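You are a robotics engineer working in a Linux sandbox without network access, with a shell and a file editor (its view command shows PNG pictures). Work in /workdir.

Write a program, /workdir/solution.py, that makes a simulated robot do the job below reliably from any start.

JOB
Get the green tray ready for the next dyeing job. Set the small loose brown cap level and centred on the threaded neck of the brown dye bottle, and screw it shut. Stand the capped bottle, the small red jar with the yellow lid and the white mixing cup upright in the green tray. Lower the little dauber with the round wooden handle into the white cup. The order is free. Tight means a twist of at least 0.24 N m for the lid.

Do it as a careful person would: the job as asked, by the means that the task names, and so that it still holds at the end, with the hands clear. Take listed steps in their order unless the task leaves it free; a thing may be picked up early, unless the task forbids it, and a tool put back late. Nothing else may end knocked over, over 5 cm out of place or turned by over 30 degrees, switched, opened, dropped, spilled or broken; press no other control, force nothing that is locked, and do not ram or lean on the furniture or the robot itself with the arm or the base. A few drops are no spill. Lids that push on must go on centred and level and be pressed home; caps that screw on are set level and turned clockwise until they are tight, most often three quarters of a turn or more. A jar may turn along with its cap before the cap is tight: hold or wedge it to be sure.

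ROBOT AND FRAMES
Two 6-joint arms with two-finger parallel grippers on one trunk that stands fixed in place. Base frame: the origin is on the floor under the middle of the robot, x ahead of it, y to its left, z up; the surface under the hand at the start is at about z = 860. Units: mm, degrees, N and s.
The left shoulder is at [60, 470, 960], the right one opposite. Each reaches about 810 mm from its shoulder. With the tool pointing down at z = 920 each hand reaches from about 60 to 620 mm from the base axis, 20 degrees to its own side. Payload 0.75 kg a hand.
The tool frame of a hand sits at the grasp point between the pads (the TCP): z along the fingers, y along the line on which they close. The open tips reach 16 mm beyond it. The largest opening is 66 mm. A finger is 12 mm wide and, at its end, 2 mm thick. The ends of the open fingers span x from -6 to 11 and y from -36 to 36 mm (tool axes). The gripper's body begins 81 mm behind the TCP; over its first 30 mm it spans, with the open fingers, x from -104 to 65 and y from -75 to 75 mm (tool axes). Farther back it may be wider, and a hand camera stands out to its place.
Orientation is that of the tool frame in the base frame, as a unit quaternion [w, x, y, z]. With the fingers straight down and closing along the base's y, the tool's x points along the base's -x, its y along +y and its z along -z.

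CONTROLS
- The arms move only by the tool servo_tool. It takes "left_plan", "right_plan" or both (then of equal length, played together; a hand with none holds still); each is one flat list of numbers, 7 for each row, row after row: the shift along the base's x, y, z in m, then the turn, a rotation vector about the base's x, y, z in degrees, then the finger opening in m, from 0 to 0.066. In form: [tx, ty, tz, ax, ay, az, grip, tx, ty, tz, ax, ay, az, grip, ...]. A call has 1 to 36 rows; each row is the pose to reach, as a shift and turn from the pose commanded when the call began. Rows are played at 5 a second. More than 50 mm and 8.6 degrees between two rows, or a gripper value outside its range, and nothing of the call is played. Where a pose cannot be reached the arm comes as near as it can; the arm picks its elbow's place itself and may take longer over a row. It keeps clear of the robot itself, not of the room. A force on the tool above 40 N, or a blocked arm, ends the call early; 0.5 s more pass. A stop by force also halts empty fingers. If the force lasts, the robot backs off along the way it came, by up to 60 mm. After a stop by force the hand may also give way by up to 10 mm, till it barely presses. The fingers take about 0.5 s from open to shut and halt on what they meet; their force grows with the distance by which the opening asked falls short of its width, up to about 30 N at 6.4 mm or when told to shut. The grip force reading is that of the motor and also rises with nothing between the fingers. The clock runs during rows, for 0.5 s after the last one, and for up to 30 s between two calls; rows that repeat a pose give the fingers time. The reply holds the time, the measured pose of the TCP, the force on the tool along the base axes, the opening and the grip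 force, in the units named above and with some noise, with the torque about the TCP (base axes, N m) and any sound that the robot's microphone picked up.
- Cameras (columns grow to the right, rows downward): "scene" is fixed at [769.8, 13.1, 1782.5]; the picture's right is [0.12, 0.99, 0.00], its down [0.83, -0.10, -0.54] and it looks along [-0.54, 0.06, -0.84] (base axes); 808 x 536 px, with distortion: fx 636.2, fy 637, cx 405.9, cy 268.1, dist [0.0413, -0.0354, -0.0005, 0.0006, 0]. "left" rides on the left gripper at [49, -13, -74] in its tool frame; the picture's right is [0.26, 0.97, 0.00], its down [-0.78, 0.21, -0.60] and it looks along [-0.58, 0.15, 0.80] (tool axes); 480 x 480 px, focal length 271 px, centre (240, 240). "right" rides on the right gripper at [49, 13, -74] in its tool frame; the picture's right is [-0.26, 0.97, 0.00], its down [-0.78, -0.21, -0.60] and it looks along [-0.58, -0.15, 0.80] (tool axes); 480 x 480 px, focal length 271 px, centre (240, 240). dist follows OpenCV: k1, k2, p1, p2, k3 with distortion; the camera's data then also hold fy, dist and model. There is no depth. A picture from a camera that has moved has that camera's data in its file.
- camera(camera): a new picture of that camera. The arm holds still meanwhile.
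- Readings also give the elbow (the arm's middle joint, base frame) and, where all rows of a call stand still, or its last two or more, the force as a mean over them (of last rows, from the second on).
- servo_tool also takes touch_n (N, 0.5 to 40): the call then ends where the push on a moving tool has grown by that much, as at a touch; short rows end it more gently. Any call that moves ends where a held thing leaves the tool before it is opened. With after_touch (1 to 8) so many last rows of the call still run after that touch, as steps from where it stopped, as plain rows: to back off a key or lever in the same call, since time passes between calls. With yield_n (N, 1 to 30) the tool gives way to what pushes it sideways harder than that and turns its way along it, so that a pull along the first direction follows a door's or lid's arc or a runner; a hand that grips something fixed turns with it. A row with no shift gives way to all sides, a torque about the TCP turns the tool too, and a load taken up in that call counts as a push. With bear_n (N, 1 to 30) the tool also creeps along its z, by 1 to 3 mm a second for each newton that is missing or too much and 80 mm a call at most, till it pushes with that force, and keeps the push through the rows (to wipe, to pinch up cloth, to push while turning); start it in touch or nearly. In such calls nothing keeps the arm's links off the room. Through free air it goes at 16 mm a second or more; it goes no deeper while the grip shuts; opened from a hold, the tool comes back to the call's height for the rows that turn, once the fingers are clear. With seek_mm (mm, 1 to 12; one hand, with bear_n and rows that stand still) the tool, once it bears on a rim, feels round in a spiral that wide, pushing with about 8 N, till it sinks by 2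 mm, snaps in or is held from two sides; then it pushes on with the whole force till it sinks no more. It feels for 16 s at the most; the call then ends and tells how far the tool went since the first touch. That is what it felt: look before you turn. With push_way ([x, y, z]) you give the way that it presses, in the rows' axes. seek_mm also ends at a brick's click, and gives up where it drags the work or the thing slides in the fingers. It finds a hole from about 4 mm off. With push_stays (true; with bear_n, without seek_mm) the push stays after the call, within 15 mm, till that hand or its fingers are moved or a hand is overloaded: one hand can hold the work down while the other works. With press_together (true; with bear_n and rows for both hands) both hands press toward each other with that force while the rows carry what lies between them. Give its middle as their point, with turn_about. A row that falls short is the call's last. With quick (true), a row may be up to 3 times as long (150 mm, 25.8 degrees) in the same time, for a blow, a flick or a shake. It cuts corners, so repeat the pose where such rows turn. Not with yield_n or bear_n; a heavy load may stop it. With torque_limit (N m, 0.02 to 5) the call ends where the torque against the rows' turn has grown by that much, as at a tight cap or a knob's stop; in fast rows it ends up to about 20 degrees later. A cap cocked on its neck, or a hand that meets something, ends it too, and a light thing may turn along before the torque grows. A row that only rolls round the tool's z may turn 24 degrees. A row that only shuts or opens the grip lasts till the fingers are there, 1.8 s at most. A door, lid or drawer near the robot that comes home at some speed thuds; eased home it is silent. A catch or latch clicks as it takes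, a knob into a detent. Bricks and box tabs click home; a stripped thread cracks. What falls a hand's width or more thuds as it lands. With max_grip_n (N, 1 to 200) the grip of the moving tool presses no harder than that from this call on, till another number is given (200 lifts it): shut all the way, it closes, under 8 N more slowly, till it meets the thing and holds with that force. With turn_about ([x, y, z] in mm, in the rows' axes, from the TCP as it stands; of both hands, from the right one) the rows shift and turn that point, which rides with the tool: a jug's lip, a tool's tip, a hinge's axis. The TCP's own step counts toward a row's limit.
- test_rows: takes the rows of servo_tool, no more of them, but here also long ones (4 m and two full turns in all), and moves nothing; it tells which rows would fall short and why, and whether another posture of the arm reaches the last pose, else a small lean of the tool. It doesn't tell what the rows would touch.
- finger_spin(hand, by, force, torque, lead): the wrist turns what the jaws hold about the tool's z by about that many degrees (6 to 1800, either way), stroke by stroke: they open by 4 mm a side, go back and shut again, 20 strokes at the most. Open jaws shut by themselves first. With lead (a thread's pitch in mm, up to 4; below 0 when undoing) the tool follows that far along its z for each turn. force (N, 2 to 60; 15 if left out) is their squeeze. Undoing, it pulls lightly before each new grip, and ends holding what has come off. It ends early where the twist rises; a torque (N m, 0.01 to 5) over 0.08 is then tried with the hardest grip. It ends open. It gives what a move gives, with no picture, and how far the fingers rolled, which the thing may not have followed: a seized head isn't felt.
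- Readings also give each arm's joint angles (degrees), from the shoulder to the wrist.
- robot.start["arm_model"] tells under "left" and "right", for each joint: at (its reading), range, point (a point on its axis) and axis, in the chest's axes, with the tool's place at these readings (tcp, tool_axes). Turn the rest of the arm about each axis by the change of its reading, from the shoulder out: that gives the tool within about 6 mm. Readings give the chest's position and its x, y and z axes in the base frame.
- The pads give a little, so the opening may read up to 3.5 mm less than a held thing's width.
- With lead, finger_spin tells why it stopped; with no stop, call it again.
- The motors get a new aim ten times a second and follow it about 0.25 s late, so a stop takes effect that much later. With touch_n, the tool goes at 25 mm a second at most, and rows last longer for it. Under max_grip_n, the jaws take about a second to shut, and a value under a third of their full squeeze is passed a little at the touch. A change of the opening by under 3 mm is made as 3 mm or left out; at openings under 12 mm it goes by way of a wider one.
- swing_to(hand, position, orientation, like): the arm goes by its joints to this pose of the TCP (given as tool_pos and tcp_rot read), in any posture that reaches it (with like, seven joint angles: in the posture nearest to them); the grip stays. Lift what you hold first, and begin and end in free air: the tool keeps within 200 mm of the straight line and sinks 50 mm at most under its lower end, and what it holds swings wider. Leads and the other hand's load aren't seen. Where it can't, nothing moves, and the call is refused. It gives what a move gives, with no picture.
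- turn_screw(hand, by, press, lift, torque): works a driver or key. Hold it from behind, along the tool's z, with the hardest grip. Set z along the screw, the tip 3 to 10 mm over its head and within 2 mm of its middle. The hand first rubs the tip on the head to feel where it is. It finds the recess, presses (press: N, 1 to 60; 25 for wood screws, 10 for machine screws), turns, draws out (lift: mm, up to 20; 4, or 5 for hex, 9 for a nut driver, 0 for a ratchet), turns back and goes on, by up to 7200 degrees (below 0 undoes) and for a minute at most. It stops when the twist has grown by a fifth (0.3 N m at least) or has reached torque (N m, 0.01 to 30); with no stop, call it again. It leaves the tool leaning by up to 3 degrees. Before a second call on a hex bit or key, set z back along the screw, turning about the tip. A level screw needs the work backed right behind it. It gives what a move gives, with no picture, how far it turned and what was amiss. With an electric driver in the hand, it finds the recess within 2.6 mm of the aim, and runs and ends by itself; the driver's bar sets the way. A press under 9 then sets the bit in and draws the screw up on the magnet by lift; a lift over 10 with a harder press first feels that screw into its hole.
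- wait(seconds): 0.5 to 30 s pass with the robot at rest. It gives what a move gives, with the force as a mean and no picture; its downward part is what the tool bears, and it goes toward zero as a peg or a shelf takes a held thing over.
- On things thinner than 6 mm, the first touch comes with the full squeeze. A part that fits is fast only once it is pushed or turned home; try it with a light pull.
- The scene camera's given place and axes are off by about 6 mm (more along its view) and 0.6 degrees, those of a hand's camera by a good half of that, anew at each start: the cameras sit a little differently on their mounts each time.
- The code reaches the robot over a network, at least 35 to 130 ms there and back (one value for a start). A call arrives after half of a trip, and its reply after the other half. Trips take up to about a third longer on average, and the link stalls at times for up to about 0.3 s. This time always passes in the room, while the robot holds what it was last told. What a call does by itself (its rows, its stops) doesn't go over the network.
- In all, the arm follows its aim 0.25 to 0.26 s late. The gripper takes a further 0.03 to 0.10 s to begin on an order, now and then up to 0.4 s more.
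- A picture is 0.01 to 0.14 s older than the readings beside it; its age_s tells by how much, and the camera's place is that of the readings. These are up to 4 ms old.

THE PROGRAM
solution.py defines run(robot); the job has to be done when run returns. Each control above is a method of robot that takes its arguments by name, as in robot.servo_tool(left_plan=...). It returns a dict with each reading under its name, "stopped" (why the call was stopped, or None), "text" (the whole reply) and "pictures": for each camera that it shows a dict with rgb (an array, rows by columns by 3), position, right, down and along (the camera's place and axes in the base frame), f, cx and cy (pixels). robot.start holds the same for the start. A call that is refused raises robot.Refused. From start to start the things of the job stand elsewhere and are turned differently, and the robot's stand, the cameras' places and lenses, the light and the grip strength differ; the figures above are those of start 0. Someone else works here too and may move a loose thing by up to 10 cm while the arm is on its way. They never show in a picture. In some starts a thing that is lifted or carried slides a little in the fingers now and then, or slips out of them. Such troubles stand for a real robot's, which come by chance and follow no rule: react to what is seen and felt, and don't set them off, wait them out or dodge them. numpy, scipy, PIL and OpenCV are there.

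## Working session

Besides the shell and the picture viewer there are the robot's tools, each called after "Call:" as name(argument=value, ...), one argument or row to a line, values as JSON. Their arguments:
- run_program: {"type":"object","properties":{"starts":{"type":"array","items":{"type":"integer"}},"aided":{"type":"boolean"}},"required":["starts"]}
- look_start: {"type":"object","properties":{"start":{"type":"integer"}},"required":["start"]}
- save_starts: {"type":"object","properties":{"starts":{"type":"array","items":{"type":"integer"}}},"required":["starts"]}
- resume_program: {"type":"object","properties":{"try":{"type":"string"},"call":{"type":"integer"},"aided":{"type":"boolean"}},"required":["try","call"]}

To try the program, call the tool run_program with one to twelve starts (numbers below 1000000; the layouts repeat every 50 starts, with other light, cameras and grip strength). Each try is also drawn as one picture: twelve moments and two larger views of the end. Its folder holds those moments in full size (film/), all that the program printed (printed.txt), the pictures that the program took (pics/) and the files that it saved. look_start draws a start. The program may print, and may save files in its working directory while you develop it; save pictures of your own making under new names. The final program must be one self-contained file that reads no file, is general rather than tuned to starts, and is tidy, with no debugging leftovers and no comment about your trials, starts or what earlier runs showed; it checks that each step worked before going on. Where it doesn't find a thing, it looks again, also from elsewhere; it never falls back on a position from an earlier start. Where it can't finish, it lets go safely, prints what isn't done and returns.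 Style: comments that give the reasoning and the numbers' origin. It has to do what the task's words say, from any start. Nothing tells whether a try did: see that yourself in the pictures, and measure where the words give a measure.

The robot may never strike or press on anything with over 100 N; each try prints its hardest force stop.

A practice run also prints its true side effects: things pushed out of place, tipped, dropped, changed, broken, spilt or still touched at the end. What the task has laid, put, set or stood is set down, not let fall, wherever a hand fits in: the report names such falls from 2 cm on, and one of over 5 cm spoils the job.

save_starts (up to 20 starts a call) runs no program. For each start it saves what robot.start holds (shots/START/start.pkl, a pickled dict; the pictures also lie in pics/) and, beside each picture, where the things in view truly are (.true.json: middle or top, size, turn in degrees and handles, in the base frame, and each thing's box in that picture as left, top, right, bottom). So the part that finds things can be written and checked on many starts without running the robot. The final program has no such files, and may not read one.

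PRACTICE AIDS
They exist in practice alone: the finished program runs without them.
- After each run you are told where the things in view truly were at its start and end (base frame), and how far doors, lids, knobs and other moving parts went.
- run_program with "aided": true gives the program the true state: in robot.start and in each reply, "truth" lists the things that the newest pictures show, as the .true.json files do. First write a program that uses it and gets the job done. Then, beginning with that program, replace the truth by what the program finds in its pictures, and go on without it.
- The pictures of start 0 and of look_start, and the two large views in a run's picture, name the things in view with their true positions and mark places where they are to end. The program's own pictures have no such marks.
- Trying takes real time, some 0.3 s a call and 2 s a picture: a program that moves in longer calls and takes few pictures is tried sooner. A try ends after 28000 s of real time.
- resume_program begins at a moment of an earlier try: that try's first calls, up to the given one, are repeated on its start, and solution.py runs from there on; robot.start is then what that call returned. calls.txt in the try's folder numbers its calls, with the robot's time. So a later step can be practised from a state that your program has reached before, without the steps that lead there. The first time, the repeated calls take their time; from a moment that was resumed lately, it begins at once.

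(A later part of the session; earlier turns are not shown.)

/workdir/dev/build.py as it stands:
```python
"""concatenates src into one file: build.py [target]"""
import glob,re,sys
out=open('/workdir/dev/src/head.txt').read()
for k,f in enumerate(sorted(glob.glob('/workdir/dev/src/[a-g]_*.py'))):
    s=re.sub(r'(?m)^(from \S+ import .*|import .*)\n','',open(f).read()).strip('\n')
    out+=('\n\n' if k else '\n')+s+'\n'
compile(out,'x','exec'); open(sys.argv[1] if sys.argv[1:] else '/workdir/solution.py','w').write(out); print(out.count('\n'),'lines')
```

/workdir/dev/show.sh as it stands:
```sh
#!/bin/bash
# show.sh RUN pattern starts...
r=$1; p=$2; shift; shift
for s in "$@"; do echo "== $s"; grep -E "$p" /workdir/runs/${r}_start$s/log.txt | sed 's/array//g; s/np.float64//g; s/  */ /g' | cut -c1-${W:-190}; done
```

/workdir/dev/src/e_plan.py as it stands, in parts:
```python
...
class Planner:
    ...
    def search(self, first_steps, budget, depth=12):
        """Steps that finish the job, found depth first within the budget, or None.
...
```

```bash
cd /workdir && python3 - <<'E'
import glob,re,collections
n=0; C=collections.Counter(); S=collections.Counter()
for f in sorted(glob.glob('runs/0[2-4]*_start*/log.txt')):
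    L=open(f).read().splitlines()
    if not any('STEP' in l for l in L): continue
    n+=1; step=None; k=0
    for l in L:
        if 'STEP' in l:
            step=re.search(r"STEP \(?'?(\w+)",l)[1]; step='cap' if step in('left','right') else step; S[step]+=1; k+=1
        if 'TROUBLE in follow' in l and 'left the tool' in l or 'TROUBLE in feel_load' in l: C[step]+=1; print(f.split('/')[1],step,k,l[:8],end=' | ')
print(); print(n,C,S)
E
```

```text
021_start17 dauber 3 [98] TRO | 021_start19 jar 2 [66] TRO | 023_start17 dauber 6 [276] TR | 026_start12 dauber 2 [62] TRO | 027_start21 bottle 3 [103] TR | 027_start21 jar 8 [304] TR | 028_start30 bottle 3 [87] TRO | 028_start30 bottle 4 [126] TR | 032_start12 dauber 2 [67] TRO | 032_start12 bottle 11 [366] TR | 033_start50 bottle 5 [163] TR | 033_start53 bottle 8 [265] TR | 034_start56 bottle 10 [339] TR | 036_start61 bottle 9 [292] TR | 036_start65 bottle 6 [215] TR | 036_start65 bottle 7 [255] TR | 042_start75 jar 2 [77] TRO | 043_start80 jar 5 [160] TR | 
78 Counter({'bottle': 10, 'dauber': 4, 'jar': 4}) Counter({'cap': 179, 'bottle': 162, 'jar': 114, 'dauber': 98, 'cup': 94})
```

```bash
cd /workdir && echo "{'all':['work',('bottle',)]}" > dev/mode.txt; cat solution.py
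```

```text
import sys; sys.path.insert(0,'/workdir/dev'); sys.path.insert(0,'/workdir/dev/src')
from devrun import run
```

Call:
run_program(
  starts=[87,88,89,100,101,102],
  aided=true,
)

```text
start 87: the program ran to its end; ended at 826 s after 377 calls; force stops 0; side effects: none; picture: runs/044_start87/film.png
truly, at the start (base frame, mm): leather dye bottle middle [468.0, 196.0, 924.0], turned -125.0 degrees; finished work tray top [455.0, -69.0, 863.0], turned 90.0 degrees; shoe cream jar middle [366.0, 229.0, 890.0], turned -114.0 degrees; mixing cup middle [385.0, -254.0, 898.0], turned -8.0 degrees; polish dauber middle [306.0, -78.0, 895.0], turned -103.0 degrees; lid middle [310.0, 31.0, 868.0], turned 90.0 degrees; finished work tray middle [455.0, -69.0, 872.0], turned 90.0 degrees; polish tin middle [570.0, -139.0, 872.0], turned -61.0 degrees; dusty shoe middle [601.0, 620.0, 902.0], turned -86.0 degrees; polish tin middle [570.0, -224.0, 872.0], turned -25.0 degrees; buckle drawer middle [435.0, 534.0, 740.0], slid to 0.0 (shut 0.0, open 336.0); open polish tin middle [580.0, 61.0, 867.0], turned -90.0 degrees
truly, at the end (base frame, mm): leather dye bottle middle [455.0, -69.0, 928.0], turned 174.0 degrees; finished work tray top [455.0, -69.0, 863.0], turned 90.0 degrees; shoe cream jar middle [455.0, 13.0, 894.0], turned -125.0 degrees; mixing cup middle [452.0, -142.0, 902.0], turned 8.0 degrees; polish dauber middle [454.0, -142.0, 903.0], turned -120.0 degrees; brush drawer middle [435.0, -403.0, 740.0], slid to 0.0 (shut 0.0, open 336.0); polish tin middle [570.0, -224.0, 872.0], turned -25.0 degrees
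truly, parts that move: buckle drawer slides from 0 (shut) to 336 (open) mm: 0 at the start, 0 to 0 on the way, 0 at the end; brush drawer slides from 0 (shut) to 336 (open) mm: 0 at the start, 0 to 0 on the way, 0 at the end; polish drawer slides from 0 (shut) to 336 (open) mm: 0 at the start, 0 to 0 on the way, 0 at the end; dye drawer slides from 0 (shut) to 336 (open) mm: 0 at the start, 0 to 0 on the way, 0 at the end; sealer timer dial turns from 0 (shut) to 180 (open) degrees: 0 at the start, 0 to 0 on the way, 0 at the end; foil stamper switch turns from 0 (shut) to 70 (open) degrees: 0 at the start, 0 to 0 on the way, 0 at the end; sealer arm turns from 0 (shut) to 38 (open) degrees: -0 at the start, -0 to -0 on the way, -0 at the end
Done: bottle shut tight; bottle, jar and cup in the tray; dauber in the cup.
Done: bottle shut tight; bottle, jar and cup in the tray; dauber in the cup.

start 88: the program ran to its end; ended at 999 s after 472 calls; force stops 0; side effects: none; picture: runs/044_start88/film.png
truly, at the start (base frame, mm): leather dye bottle middle [357.0, 57.0, 924.0], turned 39.0 degrees; finished work tray top [405.0, -125.0, 863.0], turned 90.0 degrees; shoe cream jar middle [409.0, 281.0, 890.0], turned -134.0 degrees; mixing cup middle [276.0, -346.0, 898.0], turned -97.0 degrees; polish dauber middle [226.0, -153.0, 895.0], turned 74.0 degrees; finished work tray middle [405.0, -125.0, 872.0], turned 90.0 degrees; lid middle [260.0, -25.0, 868.0], turned 90.0 degrees; dusty shoe middle [551.0, 670.0, 902.0], turned -86.0 degrees; polish tin middle [520.0, -195.0, 872.0], turned -61.0 degrees; polish tin middle [520.0, -280.0, 872.0], turned -25.0 degrees; buckle drawer middle [384.0, 585.0, 740.0], slid to 0.0 (shut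 0.0, open 336.0); open polish tin middle [530.0, 5.0, 867.0], turned -90.0 degrees; faded bag flap middle [650.0, 260.0, 862.0], turned -90.0 degrees; card holder middle [730.0, 450.0, 862.0], turned -95.0 degrees; brush drawer middle [385.0, -353.0, 740.0], slid to 0.0 (shut 0.0, open 336.0); stiffened felt disc middle [685.0, 686.0, 861.0], turned -90.0 degrees
truly, at the end (base frame, mm): leather dye bottle middle [402.0, -46.0, 928.0], turned -3.0 degrees; finished work tray top [405.0, -125.0, 863.0], turned 90.0 degrees; shoe cream jar middle [402.0, -122.0, 894.0], turned 174.0 degrees; mixing cup middle [404.0, -197.0, 902.0], turned -75.0 degrees; polish dauber middle [404.0, -195.0, 903.0], turned 52.0 degrees; polish tin middle [520.0, -280.0, 872.0], turned -25.0 degrees; dusty shoe middle [551.0, 670.0, 902.0], turned -86.0 degrees; buckle drawer middle [384.0, 585.0, 740.0], slid to 0.0 (shut 0.0, open 336.0); brush drawer middle [385.0, -353.0, 740.0], slid to 0.0 (shut 0.0, open 336.0); polish tin middle [520.0, -195.0, 872.0], turned -61.0 degrees; finished work tray middle [405.0, -125.0, 872.0], turned 90.0 degrees
truly, parts that move: buckle drawer slides from 0 (shut) to 336 (open) mm: 0 at the start, 0 to 0 on the way, 0 at the end; brush drawer slides from 0 (shut) to 336 (open) mm: 0 at the start, 0 to 0 on the way, 0 at the end; polish drawer slides from 0 (shut) to 336 (open) mm: 0 at the start, 0 to 0 on the way, 0 at the end; dye drawer slides from 0 (shut) to 336 (open) mm: 0 at the start, 0 to 0 on the way, 0 at the end; sealer timer dial turns from 0 (shut) to 180 (open) degrees: 0 at the start, 0 to 0 on the way, 0 at the end; heel tip drawer slides from 0 (shut) to 336 (open) mm: 0 at the start, 0 to 0 on the way, 0 at the end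; sealer arm turns from 0 (shut) to 38 (open) degrees: -0 at the start, -0 to -0 on the way, -0 at the end; foil stamper switch turns from 0 (shut) to 70 (open) degrees: 0 at the start, 0 to 0 on the way, 0 at the end
Looking again: the jar is not seen where it should be.
Done: bottle shut tight; bottle, jar and cup in the tray; dauber in the cup.
Done: bottle shut tight; bottle, jar and cup in the tray; dauber in the cup.

start 89: the program ran to its end; ended at 2001 s after 727 calls; force stops 0; side effects: dye bottle tipped; dye bottle was dropped, not set down; picture: runs/044_start89/film.png
truly, at the start (base frame, mm): leather dye bottle middle [292.0, -11.0, 924.0], turned 160.0 degrees; finished work tray top [405.0, -229.0, 863.0], turned 90.0 degrees; shoe cream jar middle [520.0, 96.0, 890.0], turned 176.0 degrees; mixing cup middle [286.0, -222.0, 898.0], turned -80.0 degrees; polish dauber middle [220.0, -337.0, 895.0], turned -1.0 degrees; dusty shoe middle [551.0, 620.0, 902.0], turned -86.0 degrees; finished work tray middle [405.0, -229.0, 872.0], turned 90.0 degrees; polish tin middle [520.0, -384.0, 872.0], turned -25.0 degrees; polish tin middle [520.0, -299.0, 872.0], turned -61.0 degrees; lid middle [260.0, -129.0, 868.0], turned 90.0 degrees; brush drawer middle [385.0, -403.0, 740.0], slid to 0.0 (shut 0.0, open 336.0); stiffened felt disc middle [685.0, 636.0, 861.0], turned -90.0 degrees; card holder middle [730.0, 400.0, 862.0], turned -95.0 degrees; faded bag flap middle [650.0, 210.0, 862.0], turned -90.0 degrees; open polish tin middle [530.0, -99.0, 867.0], turned -90.0 degrees
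truly, at the end (base frame, mm): leather dye bottle middle [508.0, -239.0, 893.0], turned 131.0 degrees; finished work tray top [404.0, -229.0, 863.0], turned 90.0 degrees; shoe cream jar middle [405.0, -149.0, 894.0], turned 156.0 degrees; mixing cup middle [405.0, -312.0, 902.0], turned -114.0 degrees; polish dauber middle [405.0, -312.0, 903.0], turned -11.0 degrees; lid middle [465.0, -280.0, 900.0], turned 129.0 degrees; polish tin middle [520.0, -384.0, 872.0], turned -25.0 degrees; finished work tray middle [404.0, -229.0, 872.0], turned 90.0 degrees; polish tin middle [523.0, -305.0, 872.0], turned -60.0 degrees
truly, parts that move: brush drawer slides from 0 (shut) to 336 (open) mm: 0 at the start, 0 to 0 on the way, 0 at the end; sealer timer dial turns from 0 (shut) to 180 (open) degrees: 0 at the start, 0 to 0 on the way, 0 at the end; foil stamper switch turns from 0 (shut) to 70 (open) degrees: 0 at the start, 0 to 0 on the way, 0 at the end; sealer arm turns from 0 (shut) to 38 (open) degrees: -0 at the start, -0 to -0 on the way, -0 at the end; polish drawer slides from 0 (shut) to 336 (open) mm: 0 at the start, 0 to 0 on the way, 0 at the end; heel tip drawer slides from 0 (shut) to 336 (open) mm: 0 at the start, 0 to 0 on the way, 0 at the end
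Done: bottle shut tight; bottle, jar and cup in the tray; dauber in the cup.
Looking again: the bottle is not found.
Looking again: the bottle is not found.
Looking again: no hand has room to go on.
Looking again: no hand has room to go on.
Looking again: no hand has room to go on.
Looking again: no hand has room to go on.
Looking again: no hand has room to go on.
Looking again: no hand has room to go on.
Looking again: no hand has room to go on.
Looking again: no hand has room to go on.
Looking again: no hand has room to go on.
Looking again: no hand has room to go on.
Looking again: no hand has room to go on.
Looking again: no hand has room to go on.
Not done: cap, bottle

start 100: the program ran to its end; ended at 904 s after 412 calls; force stops 0; side effects: none; picture: runs/044_start100/film.png
truly, at the start (base frame, mm): leather dye bottle middle [355.0, 27.0, 924.0], turned -163.0 degrees; finished work tray top [405.0, -159.0, 863.0], turned 90.0 degrees; shoe cream jar middle [382.0, 179.0, 890.0], turned -92.0 degrees; mixing cup middle [264.0, -266.0, 898.0], turned 52.0 degrees; polish dauber middle [293.0, -118.0, 895.0], turned -147.0 degrees; dusty shoe middle [551.0, 620.0, 902.0], turned -86.0 degrees; finished work tray middle [405.0, -159.0, 872.0], turned 90.0 degrees; polish tin middle [520.0, -314.0, 872.0], turned -25.0 degrees; polish tin middle [520.0, -229.0, 872.0], turned -61.0 degrees; lid middle [260.0, -59.0, 868.0], turned 90.0 degrees; buckle drawer middle [385.0, 534.0, 740.0], slid to 0.0 (shut 0.0, open 336.0); brush drawer middle [385.0, -403.0, 740.0], slid to 0.0 (shut 0.0, open 336.0); stiffened felt disc middle [685.0, 636.0, 861.0], turned -90.0 degrees; card holder middle [730.0, 400.0, 862.0], turned -95.0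 degrees; button pack middle [670.0, -279.0, 863.0], turned -91.0 degrees; open polish tin middle [530.0, -29.0, 867.0], turned -90.0 degrees
truly, at the end (base frame, mm): leather dye bottle middle [404.0, -79.0, 928.0], turned -141.0 degrees; finished work tray top [405.0, -159.0, 863.0], turned 90.0 degrees; shoe cream jar middle [406.0, -156.0, 894.0], turned -139.0 degrees; mixing cup middle [404.0, -232.0, 902.0], turned 55.0 degrees; polish dauber middle [407.0, -231.0, 903.0], turned -169.0 degrees; polish tin middle [520.0, -314.0, 872.0], turned -25.0 degrees; dusty shoe middle [551.0, 620.0, 902.0], turned -86.0 degrees; brush drawer middle [385.0, -403.0, 740.0], slid to 0.0 (shut 0.0, open 336.0); buckle drawer middle [385.0, 534.0, 740.0], slid to 0.0 (shut 0.0, open 336.0); polish tin middle [520.0, -229.0, 872.0], turned -61.0 degrees; finished work tray middle [405.0, -159.0, 872.0], turned 90.0 degrees; lid middle [404.0, -79.0, 988.0], turned -169.0 degrees
truly, parts that move: buckle drawer slides from 0 (shut) to 336 (open) mm: 0 at the start, 0 to 0 on the way, 0 at the end; brush drawer slides from 0 (shut) to 336 (open) mm: 0 at the start, 0 to 0 on the way, 0 at the end; polish drawer slides from 0 (shut) to 336 (open) mm: 0 at the start, 0 to 0 on the way, 0 at the end; sealer timer dial turns from 0 (shut) to 180 (open) degrees: 0 at the start, 0 to 0 on the way, 0 at the end; heel tip drawer slides from 0 (shut) to 336 (open) mm: 0 at the start, 0 to 0 on the way, 0 at the end; dye drawer slides from 0 (shut) to 336 (open) mm: 0 at the start, 0 to 0 on the way, 0 at the end; sealer arm turns from 0 (shut) to 38 (open) degrees: -0 at the start, -0 to -0 on the way, -0 at the end; foil stamper switch turns from 0 (shut) to 70 (open) degrees: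 0 at the start, 0 to 0 on the way, 0 at the end
Done: bottle shut tight; bottle, jar and cup in the tray; dauber in the cup.
Done: bottle shut tight; bottle, jar and cup in the tray; dauber in the cup.

start 101: the program ran to its end; ended at 1112 s after 492 calls; force stops 0; side effects: none; picture: runs/044_start101/film.png
truly, at the start (base frame, mm): leather dye bottle middle [264.0, 148.0, 924.0], turned -73.0 degrees; finished work tray top [405.0, -152.0, 863.0], turned 90.0 degrees; shoe cream jar middle [507.0, 176.0, 890.0], turned -56.0 degrees; mixing cup middle [281.0, -352.0, 898.0], turned -135.0 degrees; polish dauber middle [244.0, -115.0, 895.0], turned 128.0 degrees; finished work tray middle [405.0, -152.0, 872.0], turned 90.0 degrees; dusty shoe middle [551.0, 620.0, 902.0], turned -86.0 degrees; polish tin middle [520.0, -307.0, 872.0], turned -25.0 degrees; polish tin middle [520.0, -222.0, 872.0], turned -61.0 degrees; lid middle [260.0, -52.0, 868.0], turned 90.0 degrees; brush drawer middle [385.0, -403.0, 740.0], slid to 0.0 (shut 0.0, open 336.0); stiffened felt disc middle [685.0, 636.0, 861.0], turned -90.0 degrees; card holder middle [730.0, 400.0, 862.0], turned -95.0 degrees; open polish tin middle [530.0, -22.0, 867.0], turned -90.0 degrees; faded bag flap middle [650.0, 210.0, 862.0], turned -90.0 degrees; button pack middle [670.0, -272.0, 863.0], turned -91.0 degrees
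truly, at the end (base frame, mm): leather dye bottle middle [403.0, -150.0, 928.0], turned 99.0 degrees; finished work tray top [405.0, -152.0, 863.0], turned 90.0 degrees; shoe cream jar middle [403.0, -69.0, 894.0], turned -81.0 degrees; mixing cup middle [400.0, -227.0, 902.0], turned -118.0 degrees; polish dauber middle [400.0, -226.0, 903.0], turned 102.0 degrees; lid middle [403.0, -150.0, 988.0], turned 9.0 degrees; polish tin middle [520.0, -307.0, 872.0], turned -25.0 degrees; dusty shoe middle [551.0, 620.0, 902.0], turned -86.0 degrees; brush drawer middle [385.0, -403.0, 740.0], slid to 0.0 (shut 0.0, open 336.0); polish tin middle [520.0, -222.0, 872.0], turned -61.0 degrees; finished work tray middle [405.0, -152.0, 872.0], turned 90.0 degrees
truly, parts that move: brush drawer slides from 0 (shut) to 336 (open) mm: 0 at the start, 0 to 0 on the way, 0 at the end; polish drawer slides from 0 (shut) to 336 (open) mm: 0 at the start, 0 to 0 on the way, 0 at the end; sealer timer dial turns from 0 (shut) to 180 (open) degrees: 0 at the start, 0 to 0 on the way, 0 at the end; dye drawer slides from 0 (shut) to 336 (open) mm: 0 at the start, 0 to 0 on the way, 0 at the end; foil stamper switch turns from 0 (shut) to 70 (open) degrees: 0 at the start, 0 to 0 on the way, 0 at the end; heel tip drawer slides from 0 (shut) to 336 (open) mm: 0 at the start, 0 to 0 on the way, 0 at the end; buckle drawer slides from 0 (shut) to 336 (open) mm: 0 at the start, 0 to 0 on the way, 0 at the end
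Done: bottle shut tight; bottle, jar and cup in the tray; dauber in the cup.
Done: bottle shut tight; bottle, jar and cup in the tray; dauber in the cup.

start 102: the program ran to its end; ended at 3060 s after 989 calls; force stops 0; side effects: dye bottle tipped; polish dauber is still touched; dye bottle is still touched; dye bottle was dropped, not set down; picture: runs/044_start102/film.png
truly, at the start (base frame, mm): leather dye bottle middle [349.0, 99.0, 924.0], turned -65.0 degrees; finished work tray top [405.0, -143.0, 863.0], turned 90.0 degrees; shoe cream jar middle [517.0, 77.0, 890.0], turned 58.0 degrees; mixing cup middle [270.0, -202.0, 898.0], turned 75.0 degrees; polish dauber middle [259.0, -113.0, 895.0], turned -55.0 degrees; lid middle [260.0, -43.0, 868.0], turned 90.0 degrees; finished work tray middle [405.0, -143.0, 872.0], turned 90.0 degrees; polish tin middle [520.0, -298.0, 872.0], turned -25.0 degrees; polish tin middle [520.0, -213.0, 872.0], turned -61.0 degrees; open polish tin middle [530.0, -13.0, 867.0], turned -90.0 degrees; polish drawer middle [385.0, 116.0, 740.0], slid to 0.0 (shut 0.0, open 336.0); button pack middle [670.0, -263.0, 863.0], turned -91.0 degrees; button pack middle [670.0, -168.0, 863.0], turned -93.0 degrees
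truly, at the end (base frame, mm): leather dye bottle middle [103.0, -75.0, 858.0], turned -9.0 degrees; finished work tray top [405.0, -143.0, 863.0], turned 90.0 degrees; shoe cream jar middle [405.0, -63.0, 894.0], turned 42.0 degrees; mixing cup middle [403.0, -216.0, 902.0], turned 68.0 degrees; polish dauber middle [159.0, 56.0, 843.0], turned -97.0 degrees; polish tin middle [520.0, -298.0, 872.0], turned -25.0 degrees; dusty shoe middle [551.0, 670.0, 902.0], turned -86.0 degrees; polish tin middle [520.0, -213.0, 872.0], turned -61.0 degrees; finished work tray middle [405.0, -143.0, 872.0], turned 90.0 degrees
truly, parts that move: polish drawer slides from 0 (shut) to 336 (open) mm: 0 at the start, 0 to 0 on the way, 0 at the end; brush drawer slides from 0 (shut) to 336 (open) mm: 0 at the start, 0 to 0 on the way, 0 at the end; sealer timer dial turns from 0 (shut) to 180 (open) degrees: 0 at the start, 0 to 0 on the way, 0 at the end; sealer arm turns from 0 (shut) to 38 (open) degrees: -0 at the start, -0 to -0 on the way, -0 at the end; buckle drawer slides from 0 (shut) to 336 (open) mm: 0 at the start, 0 to 0 on the way, 0 at the end; dye drawer slides from 0 (shut) to 336 (open) mm: 0 at the start, 0 to 0 on the way, 0 at the end
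Looking again: the right arm did not arrive: stopped in row 11 (right hand): the held thing left the tool; the commanded pose is now the measured one.
Looking again: the dauber is not seen where it should be.
Looking again: the right arm did not arrive: stopped in row 12 (right hand): the held thing left the tool; the commanded pose is now the measured one.
Looking again: the dauber is not found.
Looking again: the dauber is not found.
Looking again: no hand has room to go on.
Looking again: no hand has room to go on.
Looking again: no hand has room to go on.
Looking again: no hand has room to go on.
Looking again: no hand has room to go on.
Looking again: no hand has room to go on.
Looking again: no hand has room to go on.
Not done: dauber
Looking again: no hand has room to go on.
Looking again: no hand has room to go on.
Looking again: no hand has room to go on.
Looking again: no hand has room to go on.
Looking again: no hand has room to go on.
Looking again: no hand has room to go on.
Looking again: no hand has room to go on.
Looking again: no hand has room to go on.
Looking again: no hand has room to go on.
Looking again: no hand has room to go on.
Looking again: no hand has room to go on.
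Looking again: no hand has room to go on.
Looking again: no hand has room to go on.
Looking again: no hand has room to go on.
Not done: dauber, cap, bottle
```

```bash
cd /workdir; echo '{}' > dev/mode.txt; W=170 bash dev/show.sh 044 'TOPPLED' 87 88 89 100 101 102; W=170 bash dev/show.sh 044 'STEP|TROUBLE|find dauber|load dauber|grip|look ..dauber' 102 | head -60
```

```text
== 87
[303] TOPPLED bottle [([491.0, 102.0, 924.0], 0)]
== 88
[395] TOPPLED bottle [([517.0, 110.0, 924.0], 0)]
== 89
[405] TOPPLED bottle [([508.0, -239.0, 893.0], 83)]
== 100
[333] TOPPLED bottle [([530.0, 97.0, 924.0], 0)]
== 101
[327] TOPPLED bottle [([391.0, 89.0, 886.0], 90)]
== 102
[667] TOPPLED bottle [([103.0, -75.0, 858.0], 90)]
== 102
[25] find dauber True [ 255.6 -113.9 860. ] [ 259. -113. 895.] [0.5, 0.06]
[25] STEP ('jar', 'left', 30, (0, 0), ([402.3, -63.9, 863. ]), 12, (943.998287103375))
[33] grip left (0,) 50.3 [515.3 74.8 893.7 30.3 0.2 -0.2]
[51] grip left (66.0,) 66.0 [402.7 -65.7 897.3 30.6 -0. 0.1]
[53] STEP ('cup', 'right', 0, (0, 0), ([ 402.3, -219.8, 863. ]), 2, (967.0004975279775))
[62] grip right (0,) 3.8 [ 291.2 -224.3 922.9 0.1 -0.4 -0.3]
[81] grip right (22,) 21.8 [ 419.7 -239.9 925.3 0.2 0.3 -0. ]
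[83] STEP ('dauber', 'right', 0, (0, 0), ([ 400.9, -216.5, 870. ]), 5, (1017.0005714970252))
[85] look ('dauber', ([ 257.2, -113.8, 860. ]), ([ 259., -113., 895.]))
[88] look ('dauber', ([ 257.2, -113.8, 860. ]), ([ 259., -113., 895.]))
[90] grip right (0,) 19.4 [ 257. -113.6 916.6 0.1 0. -0.1]
[91] TROUBLE in follow the right arm did not arrive: stopped in row 11 (right hand): the held thing left the tool; the commanded pose is now the measured one
[92] grip right (27,) 27.0 [ 258.8 -111.4 1014.2 -0.6 -0.2 0. ]
[117] find dauber True [ 236.4 -144.7 880.4 84.9 -49. 0. ] [ 222. -174. 875.] [0.47, 0.35]
[117] STEP ('dauber', 'left', -132, (12, 0), ([284.5, 239.5, 880.4, -69.3, 69.3, 0. ]), 18, (922.342418937977))
[119] look ('dauber', ([ 235.9, -144.5, 877.9, 83.6, -46.5, 0. ]), ([ 222., -174., 875.]))
[122] look ('dauber', ([ 235.9, -144.5, 877.9, 83.6, -46.5, 0. ]), ([ 222., -174., 875.]))
[124] grip left (0,) 20.2 [ 213.6 -180.9 878.4 34.6 -137.9 16.6]
[144] grip left (30,) 30.4 [315.6 267.4 875.3 5.2 97.8 -33.3]
[171] find dauber True [285.1 236.3 880.3 -75.1 63. 0. ] [312. 265. 875.] [0.34, 0.34]
[171] STEP ('dauber', 'left', 60, (0, 0), ([285., 240., 860.]), 8, (939.0))
[173] look ('dauber', ([285.4, 240.1, 878.6, -72.2, 70.5, -0. ]), ([312., 265., 875.]))
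[176] look ('dauber', ([285.4, 240.1, 878.6, -72.2, 70.5, -0. ]), ([312., 265., 875.]))
[178] grip left (0,) 19.3 [321.2 278.6 876.5 -6.4 -79.4 40.4]
[192] grip left (30,) 30.2 [282.5 244.1 912.7 61.1 -0.2 -0.2]
[220] find dauber True [285.3 238.5 860. ] [291. 240. 895.] [0.48, 0.18]
[220] STEP ('dauber', 'left', 0, (0, 0), ([265., 40., 860.]), 1, (944.0))
[222] look ('dauber', ([287.4, 239.3, 860. ]), ([291., 240., 895.]))
[225] TROUBLE in look the dauber is not seen where it should be
[250] find dauber True [315.2 328.7 860. ] [319. 330. 895.] [0.5, 0.1]
[250] STEP ('dauber', 'left', 0, (0, 0), ([265., 40., 860.]), 1, (944.0000023835302))
[252] look ('dauber', ([315.4, 329.5, 860. ]), ([319., 330., 895.]))
[255] look ('dauber', ([315.4, 329.5, 860. ]), ([319., 330., 895.]))
[257] grip left (0,) 19.4 [314.5 329.8 917.1 0.3 0.2 0.3]
[260] load dauber 0.7 [ 1.4 -0. 0.9 0.1 -0.2]
[262] load dauber 0.7 [ 1.4 -0. 1.1 0.1 -0.3]
[264] load dauber 0.69 [ 1.4 -0. 1.2 0.1 -0.5]
[266] load dauber 0.64 [ 1.4 -0. 1.2 0.1 -0.5]
[268] load dauber 0.61 [ 1.4 -0. 1.2 0.2 -0.4]
[270] load dauber 0.6 [ 1.4 -0. 1. 0.1 -0.3]
[272] load dauber 0.64 [ 1.4 -0. 1.1 0.2 -0.4]
[274] load dauber 0.64 [ 1.5 -0. 1.1 0.2 -0.5]
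[276] load dauber 0.62 [ 1.5 -0. 1.3 0.1 -0.5]
[283] grip left (27,) 27.4 [264.8 41.3 916.4 0.5 -0.1 -0. ]
[285] look ('dauber', ([265.6, 38.7, 860. ]), ([268., 39., 895.]))
[285] STEP ('dauber', 'right', 18, (0, 0), ([ 400.1, -216.6, 870. ]), 7, (1023.0005183698461))
[288] look ('dauber', ([266.1, 38.1, 860. ]), ([268., 39., 895.]))
[291] look ('dauber', ([266.1, 38.1, 860. ]), ([268., 39., 895.]))
[294] grip right (0,) 20.0 [267.3 38.5 922.9 17.9 -0.4 0.3]
[295] TROUBLE in follow the right arm did not arrive: stopped in row 12 (right hand): the held thing left the tool; the commanded pose is now the measured one
[296] grip right (27,) 27.0 [ 268. 42. 1017.1 17.3 0. 0.1]
[321] find dauber False [0. 0. 0.] [165. 93. 860.] [0.18, 0.18]
[321] TROUBLE in survey the dauber is not found
[344] find dauber False [0. 0. 0.] [163. 93. 859.] [0.16, 0.16]
[344] TROUBLE in survey the dauber is not found
[367] find dauber False [0. 0. 0.] [159. 56. 843.] [0.16, 0.16]
[367] STEP ('bottle', 'right', 42, (0, 0), ([ 265., -160., 860.]), 6, (972.0))
[375] grip right (0,) 49.4 [345.8 100.4 930.1 42.2 -0.1 -0.2]
[398] grip right (66.0,) 65.8 [ 265.1 -160.3 932.7 42.7 -0.1 -0. ]
```

View /workdir/runs/044_start102/film.png

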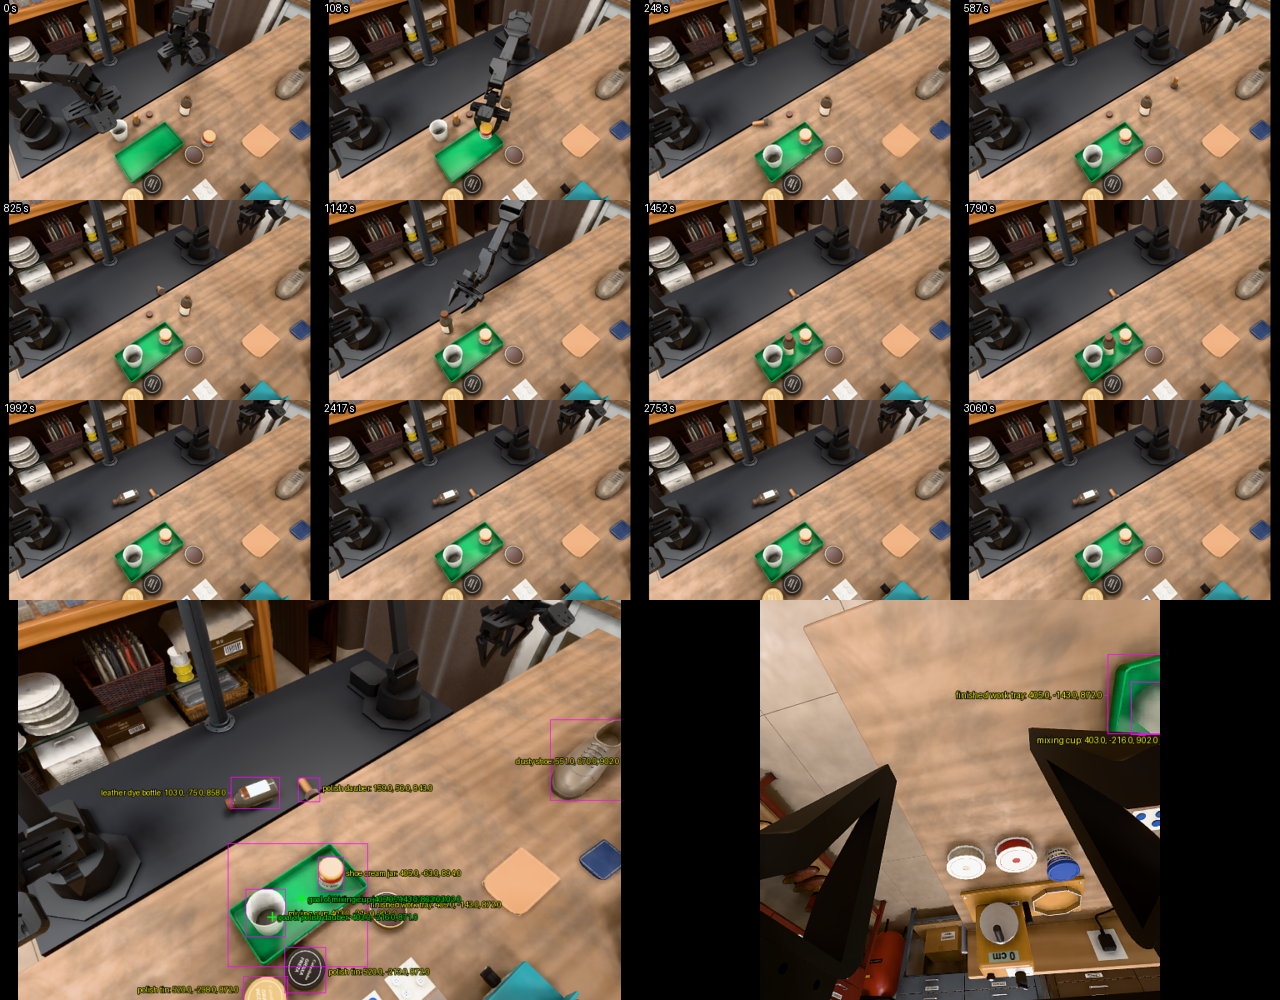

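```bash
cd /workdir && dev/py lint.py; python3 dev/build.py && cp solution.py dev/fallback.py && md5sum solution.py && grep -nE "open\(|truth|import |pickle|start [0-9]|\btry [0-9]|run [0-9]" solution.py; grep -n "dauber is taken" -B5 -A8 solution.py; grep -n "def let_go" -A17 solution.py
```

```text
attr? set() name? set()
unused set() long []
1806 lines
9030ed502bc2bf1f539b4d69b7561dba  solution.py
11:from collections import namedtuple
12:from contextlib import suppress
13:from itertools import chain, islice, product
15:import cv2
16:import numpy as np
17:from numpy.linalg import inv, norm
18:from scipy.spatial.transform import Rotation
1056-
1057-# How each thing is taken: the TCP's height over its foot, its distance from the
1058-# axis and how far it stops short of it, the opening to come with, the width read
1059-# in the grip, and the angles between tool and axis that will do. The cup is wider
1060-# than the hand opens, so its wall is pinched. The cap is taken high, so that the
1061:# finger tips end above its rim. The dauber is taken as deep as the fingers will
1062-# later fit into the cup, which is less when they are tilted.
1063-Grasp = namedtuple('Grasp', 'height aside short opening width tilts')
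1064-GRASPS = {
1065-    'cap': [Grasp(19, 0, 0, 46, 28.5, range(0, 31, 6))],
1066-    'dauber': [Grasp(min(57 + tilt / 3, 63), 0, 0, 27, 20, [tilt]) for tilt in range(0, 37, 6)],
1067-    'cup': [Grasp(62, 33, 0, 22, 3.5, range(0, 49, 6))],
1068-    'jar': [Grasp(33, 0, 0, WIDE, 49.5, range(0, 61, 6))],
1069-    'bottle': [Grasp(70, 0, 0, WIDE, 48, range(0, 61, 6))],
1592:    def let_go(self, arm):
1593-        """Opens the fingers and backs off.
1594-
1595-        Where the cup's wall stops them from opening round the dauber, they would
1596-        wedge in the cup and lift it. They taper, so a few mm higher they fit.
1597-        """
1598-        hold, arm.hold = arm.hold, None
1599-        arm.grip(hold.grasp.opening)
1600-        for _ in range(4):
1601-            if hold.thing is not self.world.dauber or arm.width > arm.opening - 1.2:    # the reading's noise
1602-                break
1603-            arm.grip(0)
1604-            arm.settle(moved(arm.aim, 4 * UP), aside=2.5, height=1.5)
1605-            arm.grip(hold.grasp.opening)
1606-        self.back_off(arm)
1607-
1608-    def lift(self, hold):
1609-        """Notes that the thing, with what rides on it, has left its place; returns the riders' offsets."""
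```

Call:
run_program(
  starts=[40,41,42,43,44],
)

```text
start 40: the program ran to its end; ended at 541 s after 315 calls; force stops 0; side effects: none; picture: runs/045_start40/film.png
truly, at the start (base frame, mm): leather dye bottle middle [359.0, 246.0, 924.0], turned -7.0 degrees; finished work tray top [405.0, 50.0, 863.0], turned 90.0 degrees; shoe cream jar middle [464.0, 302.0, 890.0], turned 164.0 degrees; mixing cup middle [266.0, -168.0, 898.0], turned 36.0 degrees; polish dauber middle [271.0, 86.0, 895.0], turned -177.0 degrees; lid middle [260.0, 150.0, 868.0], turned 90.0 degrees; finished work tray middle [405.0, 50.0, 872.0], turned 90.0 degrees; open polish tin middle [530.0, 180.0, 867.0], turned -90.0 degrees; polish tin middle [520.0, -105.0, 872.0], turned -25.0 degrees; polish tin middle [520.0, -20.0, 872.0], turned -61.0 degrees; polish drawer middle [385.0, 266.0, 740.0], slid to 0.0 (shut 0.0, open 336.0); brush drawer middle [385.0, -203.0, 740.0], slid to 0.0 (shut 0.0, open 336.0)
truly, at the end (base frame, mm): leather dye bottle middle [406.0, 53.0, 928.0], turned -19.0 degrees; finished work tray top [405.0, 50.0, 863.0], turned 90.0 degrees; shoe cream jar middle [405.0, 129.0, 894.0], turned 82.0 degrees; mixing cup middle [403.0, -29.0, 902.0], turned 34.0 degrees; polish dauber middle [407.0, -24.0, 903.0], turned 165.0 degrees; faded bag flap middle [650.0, 410.0, 862.0], turned -90.0 degrees; polish drawer middle [385.0, 266.0, 740.0], slid to 0.0 (shut 0.0, open 336.0); open polish tin middle [530.0, 180.0, 867.0], turned -90.0 degrees
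truly, parts that move: polish drawer slides from 0 (shut) to 336 (open) mm: 0 at the start, 0 to 0 on the way, 0 at the end; brush drawer slides from 0 (shut) to 336 (open) mm: 0 at the start, 0 to 0 on the way, 0 at the end; sealer timer dial turns from 0 (shut) to 180 (open) degrees: 0 at the start, 0 to 0 on the way, 0 at the end; foil stamper switch turns from 0 (shut) to 70 (open) degrees: 0 at the start, 0 to 0 on the way, 0 at the end; sealer arm turns from 0 (shut) to 38 (open) degrees: -0 at the start, -0 to -0 on the way, -0 at the end; dye drawer slides from 0 (shut) to 336 (open) mm: 0 at the start, 0 to 0 on the way, 0 at the end
Done: bottle shut tight; bottle, jar and cup in the tray; dauber in the cup.

start 41: the program ran to its end; ended at 500 s after 274 calls; force stops 0; side effects: none; picture: runs/045_start41/film.png
truly, at the start (base frame, mm): leather dye bottle middle [318.0, 128.0, 924.0], turned 17.0 degrees; finished work tray top [419.0, -50.0, 863.0], turned 90.0 degrees; shoe cream jar middle [590.0, 228.0, 890.0], turned 176.0 degrees; mixing cup middle [285.0, -162.0, 898.0], turned 35.0 degrees; polish dauber middle [285.0, -28.0, 895.0], turned 31.0 degrees; lid middle [274.0, 50.0, 868.0], turned 90.0 degrees; finished work tray middle [419.0, -50.0, 872.0], turned 90.0 degrees; polish tin middle [534.0, -120.0, 872.0], turned -61.0 degrees; open polish tin middle [544.0, 80.0, 867.0], turned -90.0 degrees; polish tin middle [534.0, -205.0, 872.0], turned -25.0 degrees; polish drawer middle [435.0, 116.0, 740.0], slid to 0.0 (shut 0.0, open 336.0)
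truly, at the end (base frame, mm): leather dye bottle middle [414.0, 35.0, 928.0], turned 21.0 degrees; finished work tray top [419.0, -50.0, 863.0], turned 90.0 degrees; shoe cream jar middle [418.0, -47.0, 894.0], turned 145.0 degrees; mixing cup middle [417.0, -124.0, 902.0], turned 20.0 degrees; polish dauber middle [417.0, -122.0, 903.0], turned 19.0 degrees; brush drawer middle [435.0, -353.0, 740.0], slid to 0.0 (shut 0.0, open 336.0); dusty shoe middle [601.0, 670.0, 902.0], turned -86.0 degrees; polish tin middle [534.0, -205.0, 872.0], turned -25.0 degrees
truly, parts that move: polish drawer slides from 0 (shut) to 336 (open) mm: 0 at the start, 0 to 0 on the way, 0 at the end; brush drawer slides from 0 (shut) to 336 (open) mm: 0 at the start, 0 to 0 on the way, 0 at the end; sealer timer dial turns from 0 (shut) to 180 (open) degrees: 0 at the start, 0 to 0 on the way, 0 at the end; foil stamper switch turns from 0 (shut) to 70 (open) degrees: 0 at the start, 0 to 0 on the way, 0 at the end; foil stamper ram slides from 0 (shut) to 40 (open) mm: 0 at the start, 0 to 0 on the way, 0 at the end; sealer arm turns from 0 (shut) to 38 (open) degrees: -0 at the start, -0 to -0 on the way, -0 at the end; dye drawer slides from 0 (shut) to 336 (open) mm: 0 at the start, 0 to 0 on the way, 0 at the end
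Done: bottle shut tight; bottle, jar and cup in the tray; dauber in the cup.

start 42: the program ran to its end; ended at 600 s after 296 calls; force stops 0; side effects: none; picture: runs/045_start42/film.png
truly, at the start (base frame, mm): leather dye bottle middle [355.0, 260.0, 924.0], turned 144.0 degrees; finished work tray top [405.0, -71.0, 863.0], turned 90.0 degrees; shoe cream jar middle [533.0, 179.0, 890.0], turned -88.0 degrees; mixing cup middle [257.0, -242.0, 898.0], turned 80.0 degrees; polish dauber middle [256.0, -77.0, 895.0], turned -77.0 degrees; lid middle [260.0, 29.0, 868.0], turned 90.0 degrees; finished work tray middle [405.0, -71.0, 872.0], turned 90.0 degrees; polish tin middle [520.0, -141.0, 872.0], turned -61.0 degrees; open polish tin middle [530.0, 59.0, 867.0], turned -90.0 degrees; polish tin middle [520.0, -226.0, 872.0], turned -25.0 degrees; polish drawer middle [385.0, 66.0, 740.0], slid to 0.0 (shut 0.0, open 336.0)
truly, at the end (base frame, mm): leather dye bottle middle [405.0, -71.0, 928.0], turned 122.0 degrees; shoe cream jar middle [405.0, 9.0, 894.0], turned -109.0 degrees; mixing cup middle [403.0, -145.0, 902.0], turned 103.0 degrees; polish dauber middle [404.0, -145.0, 903.0], turned -98.0 degrees; dusty shoe middle [551.0, 620.0, 902.0], turned -86.0 degrees; polish tin middle [520.0, -226.0, 872.0], turned -25.0 degrees; lid middle [405.0, -71.0, 988.0], turned -163.0 degrees
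truly, parts that move: polish drawer slides from 0 (shut) to 336 (open) mm: 0 at the start, 0 to 0 on the way, 0 at the end; brush drawer slides from 0 (shut) to 336 (open) mm: 0 at the start, 0 to 0 on the way, 0 at the end; sealer timer dial turns from 0 (shut) to 180 (open) degrees: 0 at the start, 0 to 0 on the way, 0 at the end; foil stamper switch turns from 0 (shut) to 70 (open) degrees: 0 at the start, 0 to 0 on the way, 0 at the end; foil stamper ram slides from 0 (shut) to 40 (open) mm: 0 at the start, 0 to 0 on the way, 0 at the end
Looking again: the cup is not seen where it should be.
Done: bottle shut tight; bottle, jar and cup in the tray; dauber in the cup.

start 43: the program ran to its end; ended at 537 s after 297 calls; force stops 0; side effects: none; picture: runs/045_start43/film.png
truly, at the start (base frame, mm): leather dye bottle middle [300.0, 158.0, 924.0], turned 147.0 degrees; finished work tray top [405.0, -165.0, 863.0], turned 90.0 degrees; shoe cream jar middle [460.0, 127.0, 890.0], turned 136.0 degrees; mixing cup middle [247.0, -252.0, 898.0], turned 101.0 degrees; polish dauber middle [228.0, -138.0, 895.0], turned -167.0 degrees; lid middle [260.0, -65.0, 868.0], turned 90.0 degrees; finished work tray middle [405.0, -165.0, 872.0], turned 90.0 degrees; open polish tin middle [530.0, -35.0, 867.0], turned -90.0 degrees; polish tin middle [520.0, -235.0, 872.0], turned -61.0 degrees; polish tin middle [520.0, -320.0, 872.0], turned -25.0 degrees
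truly, at the end (base frame, mm): leather dye bottle middle [406.0, -164.0, 928.0], turned 137.0 degrees; finished work tray top [405.0, -165.0, 863.0], turned 90.0 degrees; shoe cream jar middle [406.0, -85.0, 894.0], turned 119.0 degrees; mixing cup middle [402.0, -239.0, 902.0], turned 99.0 degrees; polish dauber middle [401.0, -239.0, 903.0], turned 155.0 degrees; lid middle [406.0, -164.0, 988.0], turned -166.0 degrees; polish tin middle [520.0, -320.0, 872.0], turned -25.0 degrees; dusty shoe middle [551.0, 620.0, 902.0], turned -86.0 degrees; polish tin middle [520.0, -235.0, 872.0], turned -61.0 degrees; finished work tray middle [405.0, -165.0, 872.0], turned 90.0 degrees
truly, parts that move: brush drawer slides from 0 (shut) to 336 (open) mm: 0 at the start, 0 to 0 on the way, 0 at the end; sealer timer dial turns from 0 (shut) to 180 (open) degrees: 0 at the start, 0 to 0 on the way, 0 at the end; polish drawer slides from 0 (shut) to 336 (open) mm: 0 at the start, 0 to 0 on the way, 0 at the end; dye drawer slides from 0 (shut) to 336 (open) mm: 0 at the start, 0 to 0 on the way, 0 at the end; foil stamper switch turns from 0 (shut) to 70 (open) degrees: 0 at the start, 0 to 0 on the way, 0 at the end; sealer arm turns from 0 (shut) to 38 (open) degrees: -0 at the start, -0 to -0 on the way, -0 at the end
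Done: bottle shut tight; bottle, jar and cup in the tray; dauber in the cup.

start 44: the program ran to its end; ended at 532 s after 285 calls; force stops 0; side effects: none; picture: runs/045_start44/film.png
truly, at the start (base frame, mm): leather dye bottle middle [326.0, 320.0, 924.0], turned 36.0 degrees; finished work tray top [405.0, -14.0, 863.0], turned 90.0 degrees; shoe cream jar middle [428.0, 256.0, 890.0], turned 166.0 degrees; mixing cup middle [246.0, -213.0, 898.0], turned -140.0 degrees; polish dauber middle [283.0, -93.0, 895.0], turned -63.0 degrees; lid middle [260.0, 86.0, 868.0], turned 90.0 degrees; finished work tray middle [405.0, -14.0, 872.0], turned 90.0 degrees; open polish tin middle [530.0, 116.0, 867.0], turned -90.0 degrees; polish tin middle [520.0, -84.0, 872.0], turned -61.0 degrees; polish tin middle [520.0, -169.0, 872.0], turned -25.0 degrees; brush drawer middle [385.0, -203.0, 740.0], slid to 0.0 (shut 0.0, open 336.0)
truly, at the end (base frame, mm): leather dye bottle middle [405.0, -14.0, 928.0], turned 11.0 degrees; shoe cream jar middle [404.0, 66.0, 894.0], turned 128.0 degrees; mixing cup middle [406.0, -89.0, 902.0], turned -136.0 degrees; polish dauber middle [408.0, -87.0, 903.0], turned -72.0 degrees; faded bag flap middle [650.0, 410.0, 862.0], turned -90.0 degrees; polish drawer middle [385.0, 266.0, 740.0], slid to 0.0 (shut 0.0, open 336.0)
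truly, parts that move: brush drawer slides from 0 (shut) to 336 (open) mm: 0 at the start, 0 to 0 on the way, 0 at the end; polish drawer slides from 0 (shut) to 336 (open) mm: 0 at the start, 0 to 0 on the way, 0 at the end; sealer timer dial turns from 0 (shut) to 180 (open) degrees: 0 at the start, 0 to 0 on the way, 0 at the end; sealer arm turns from 0 (shut) to 38 (open) degrees: -0 at the start, -0 to -0 on the way, -0 at the end; heel tip drawer slides from 0 (shut) to 336 (open) mm: 0 at the start, 0 to 0 on the way, 0 at the end; dye drawer slides from 0 (shut) to 336 (open) mm: 0 at the start, 0 to 0 on the way, 0 at the end
Done: bottle shut tight; bottle, jar and cup in the tray; dauber in the cup.
```

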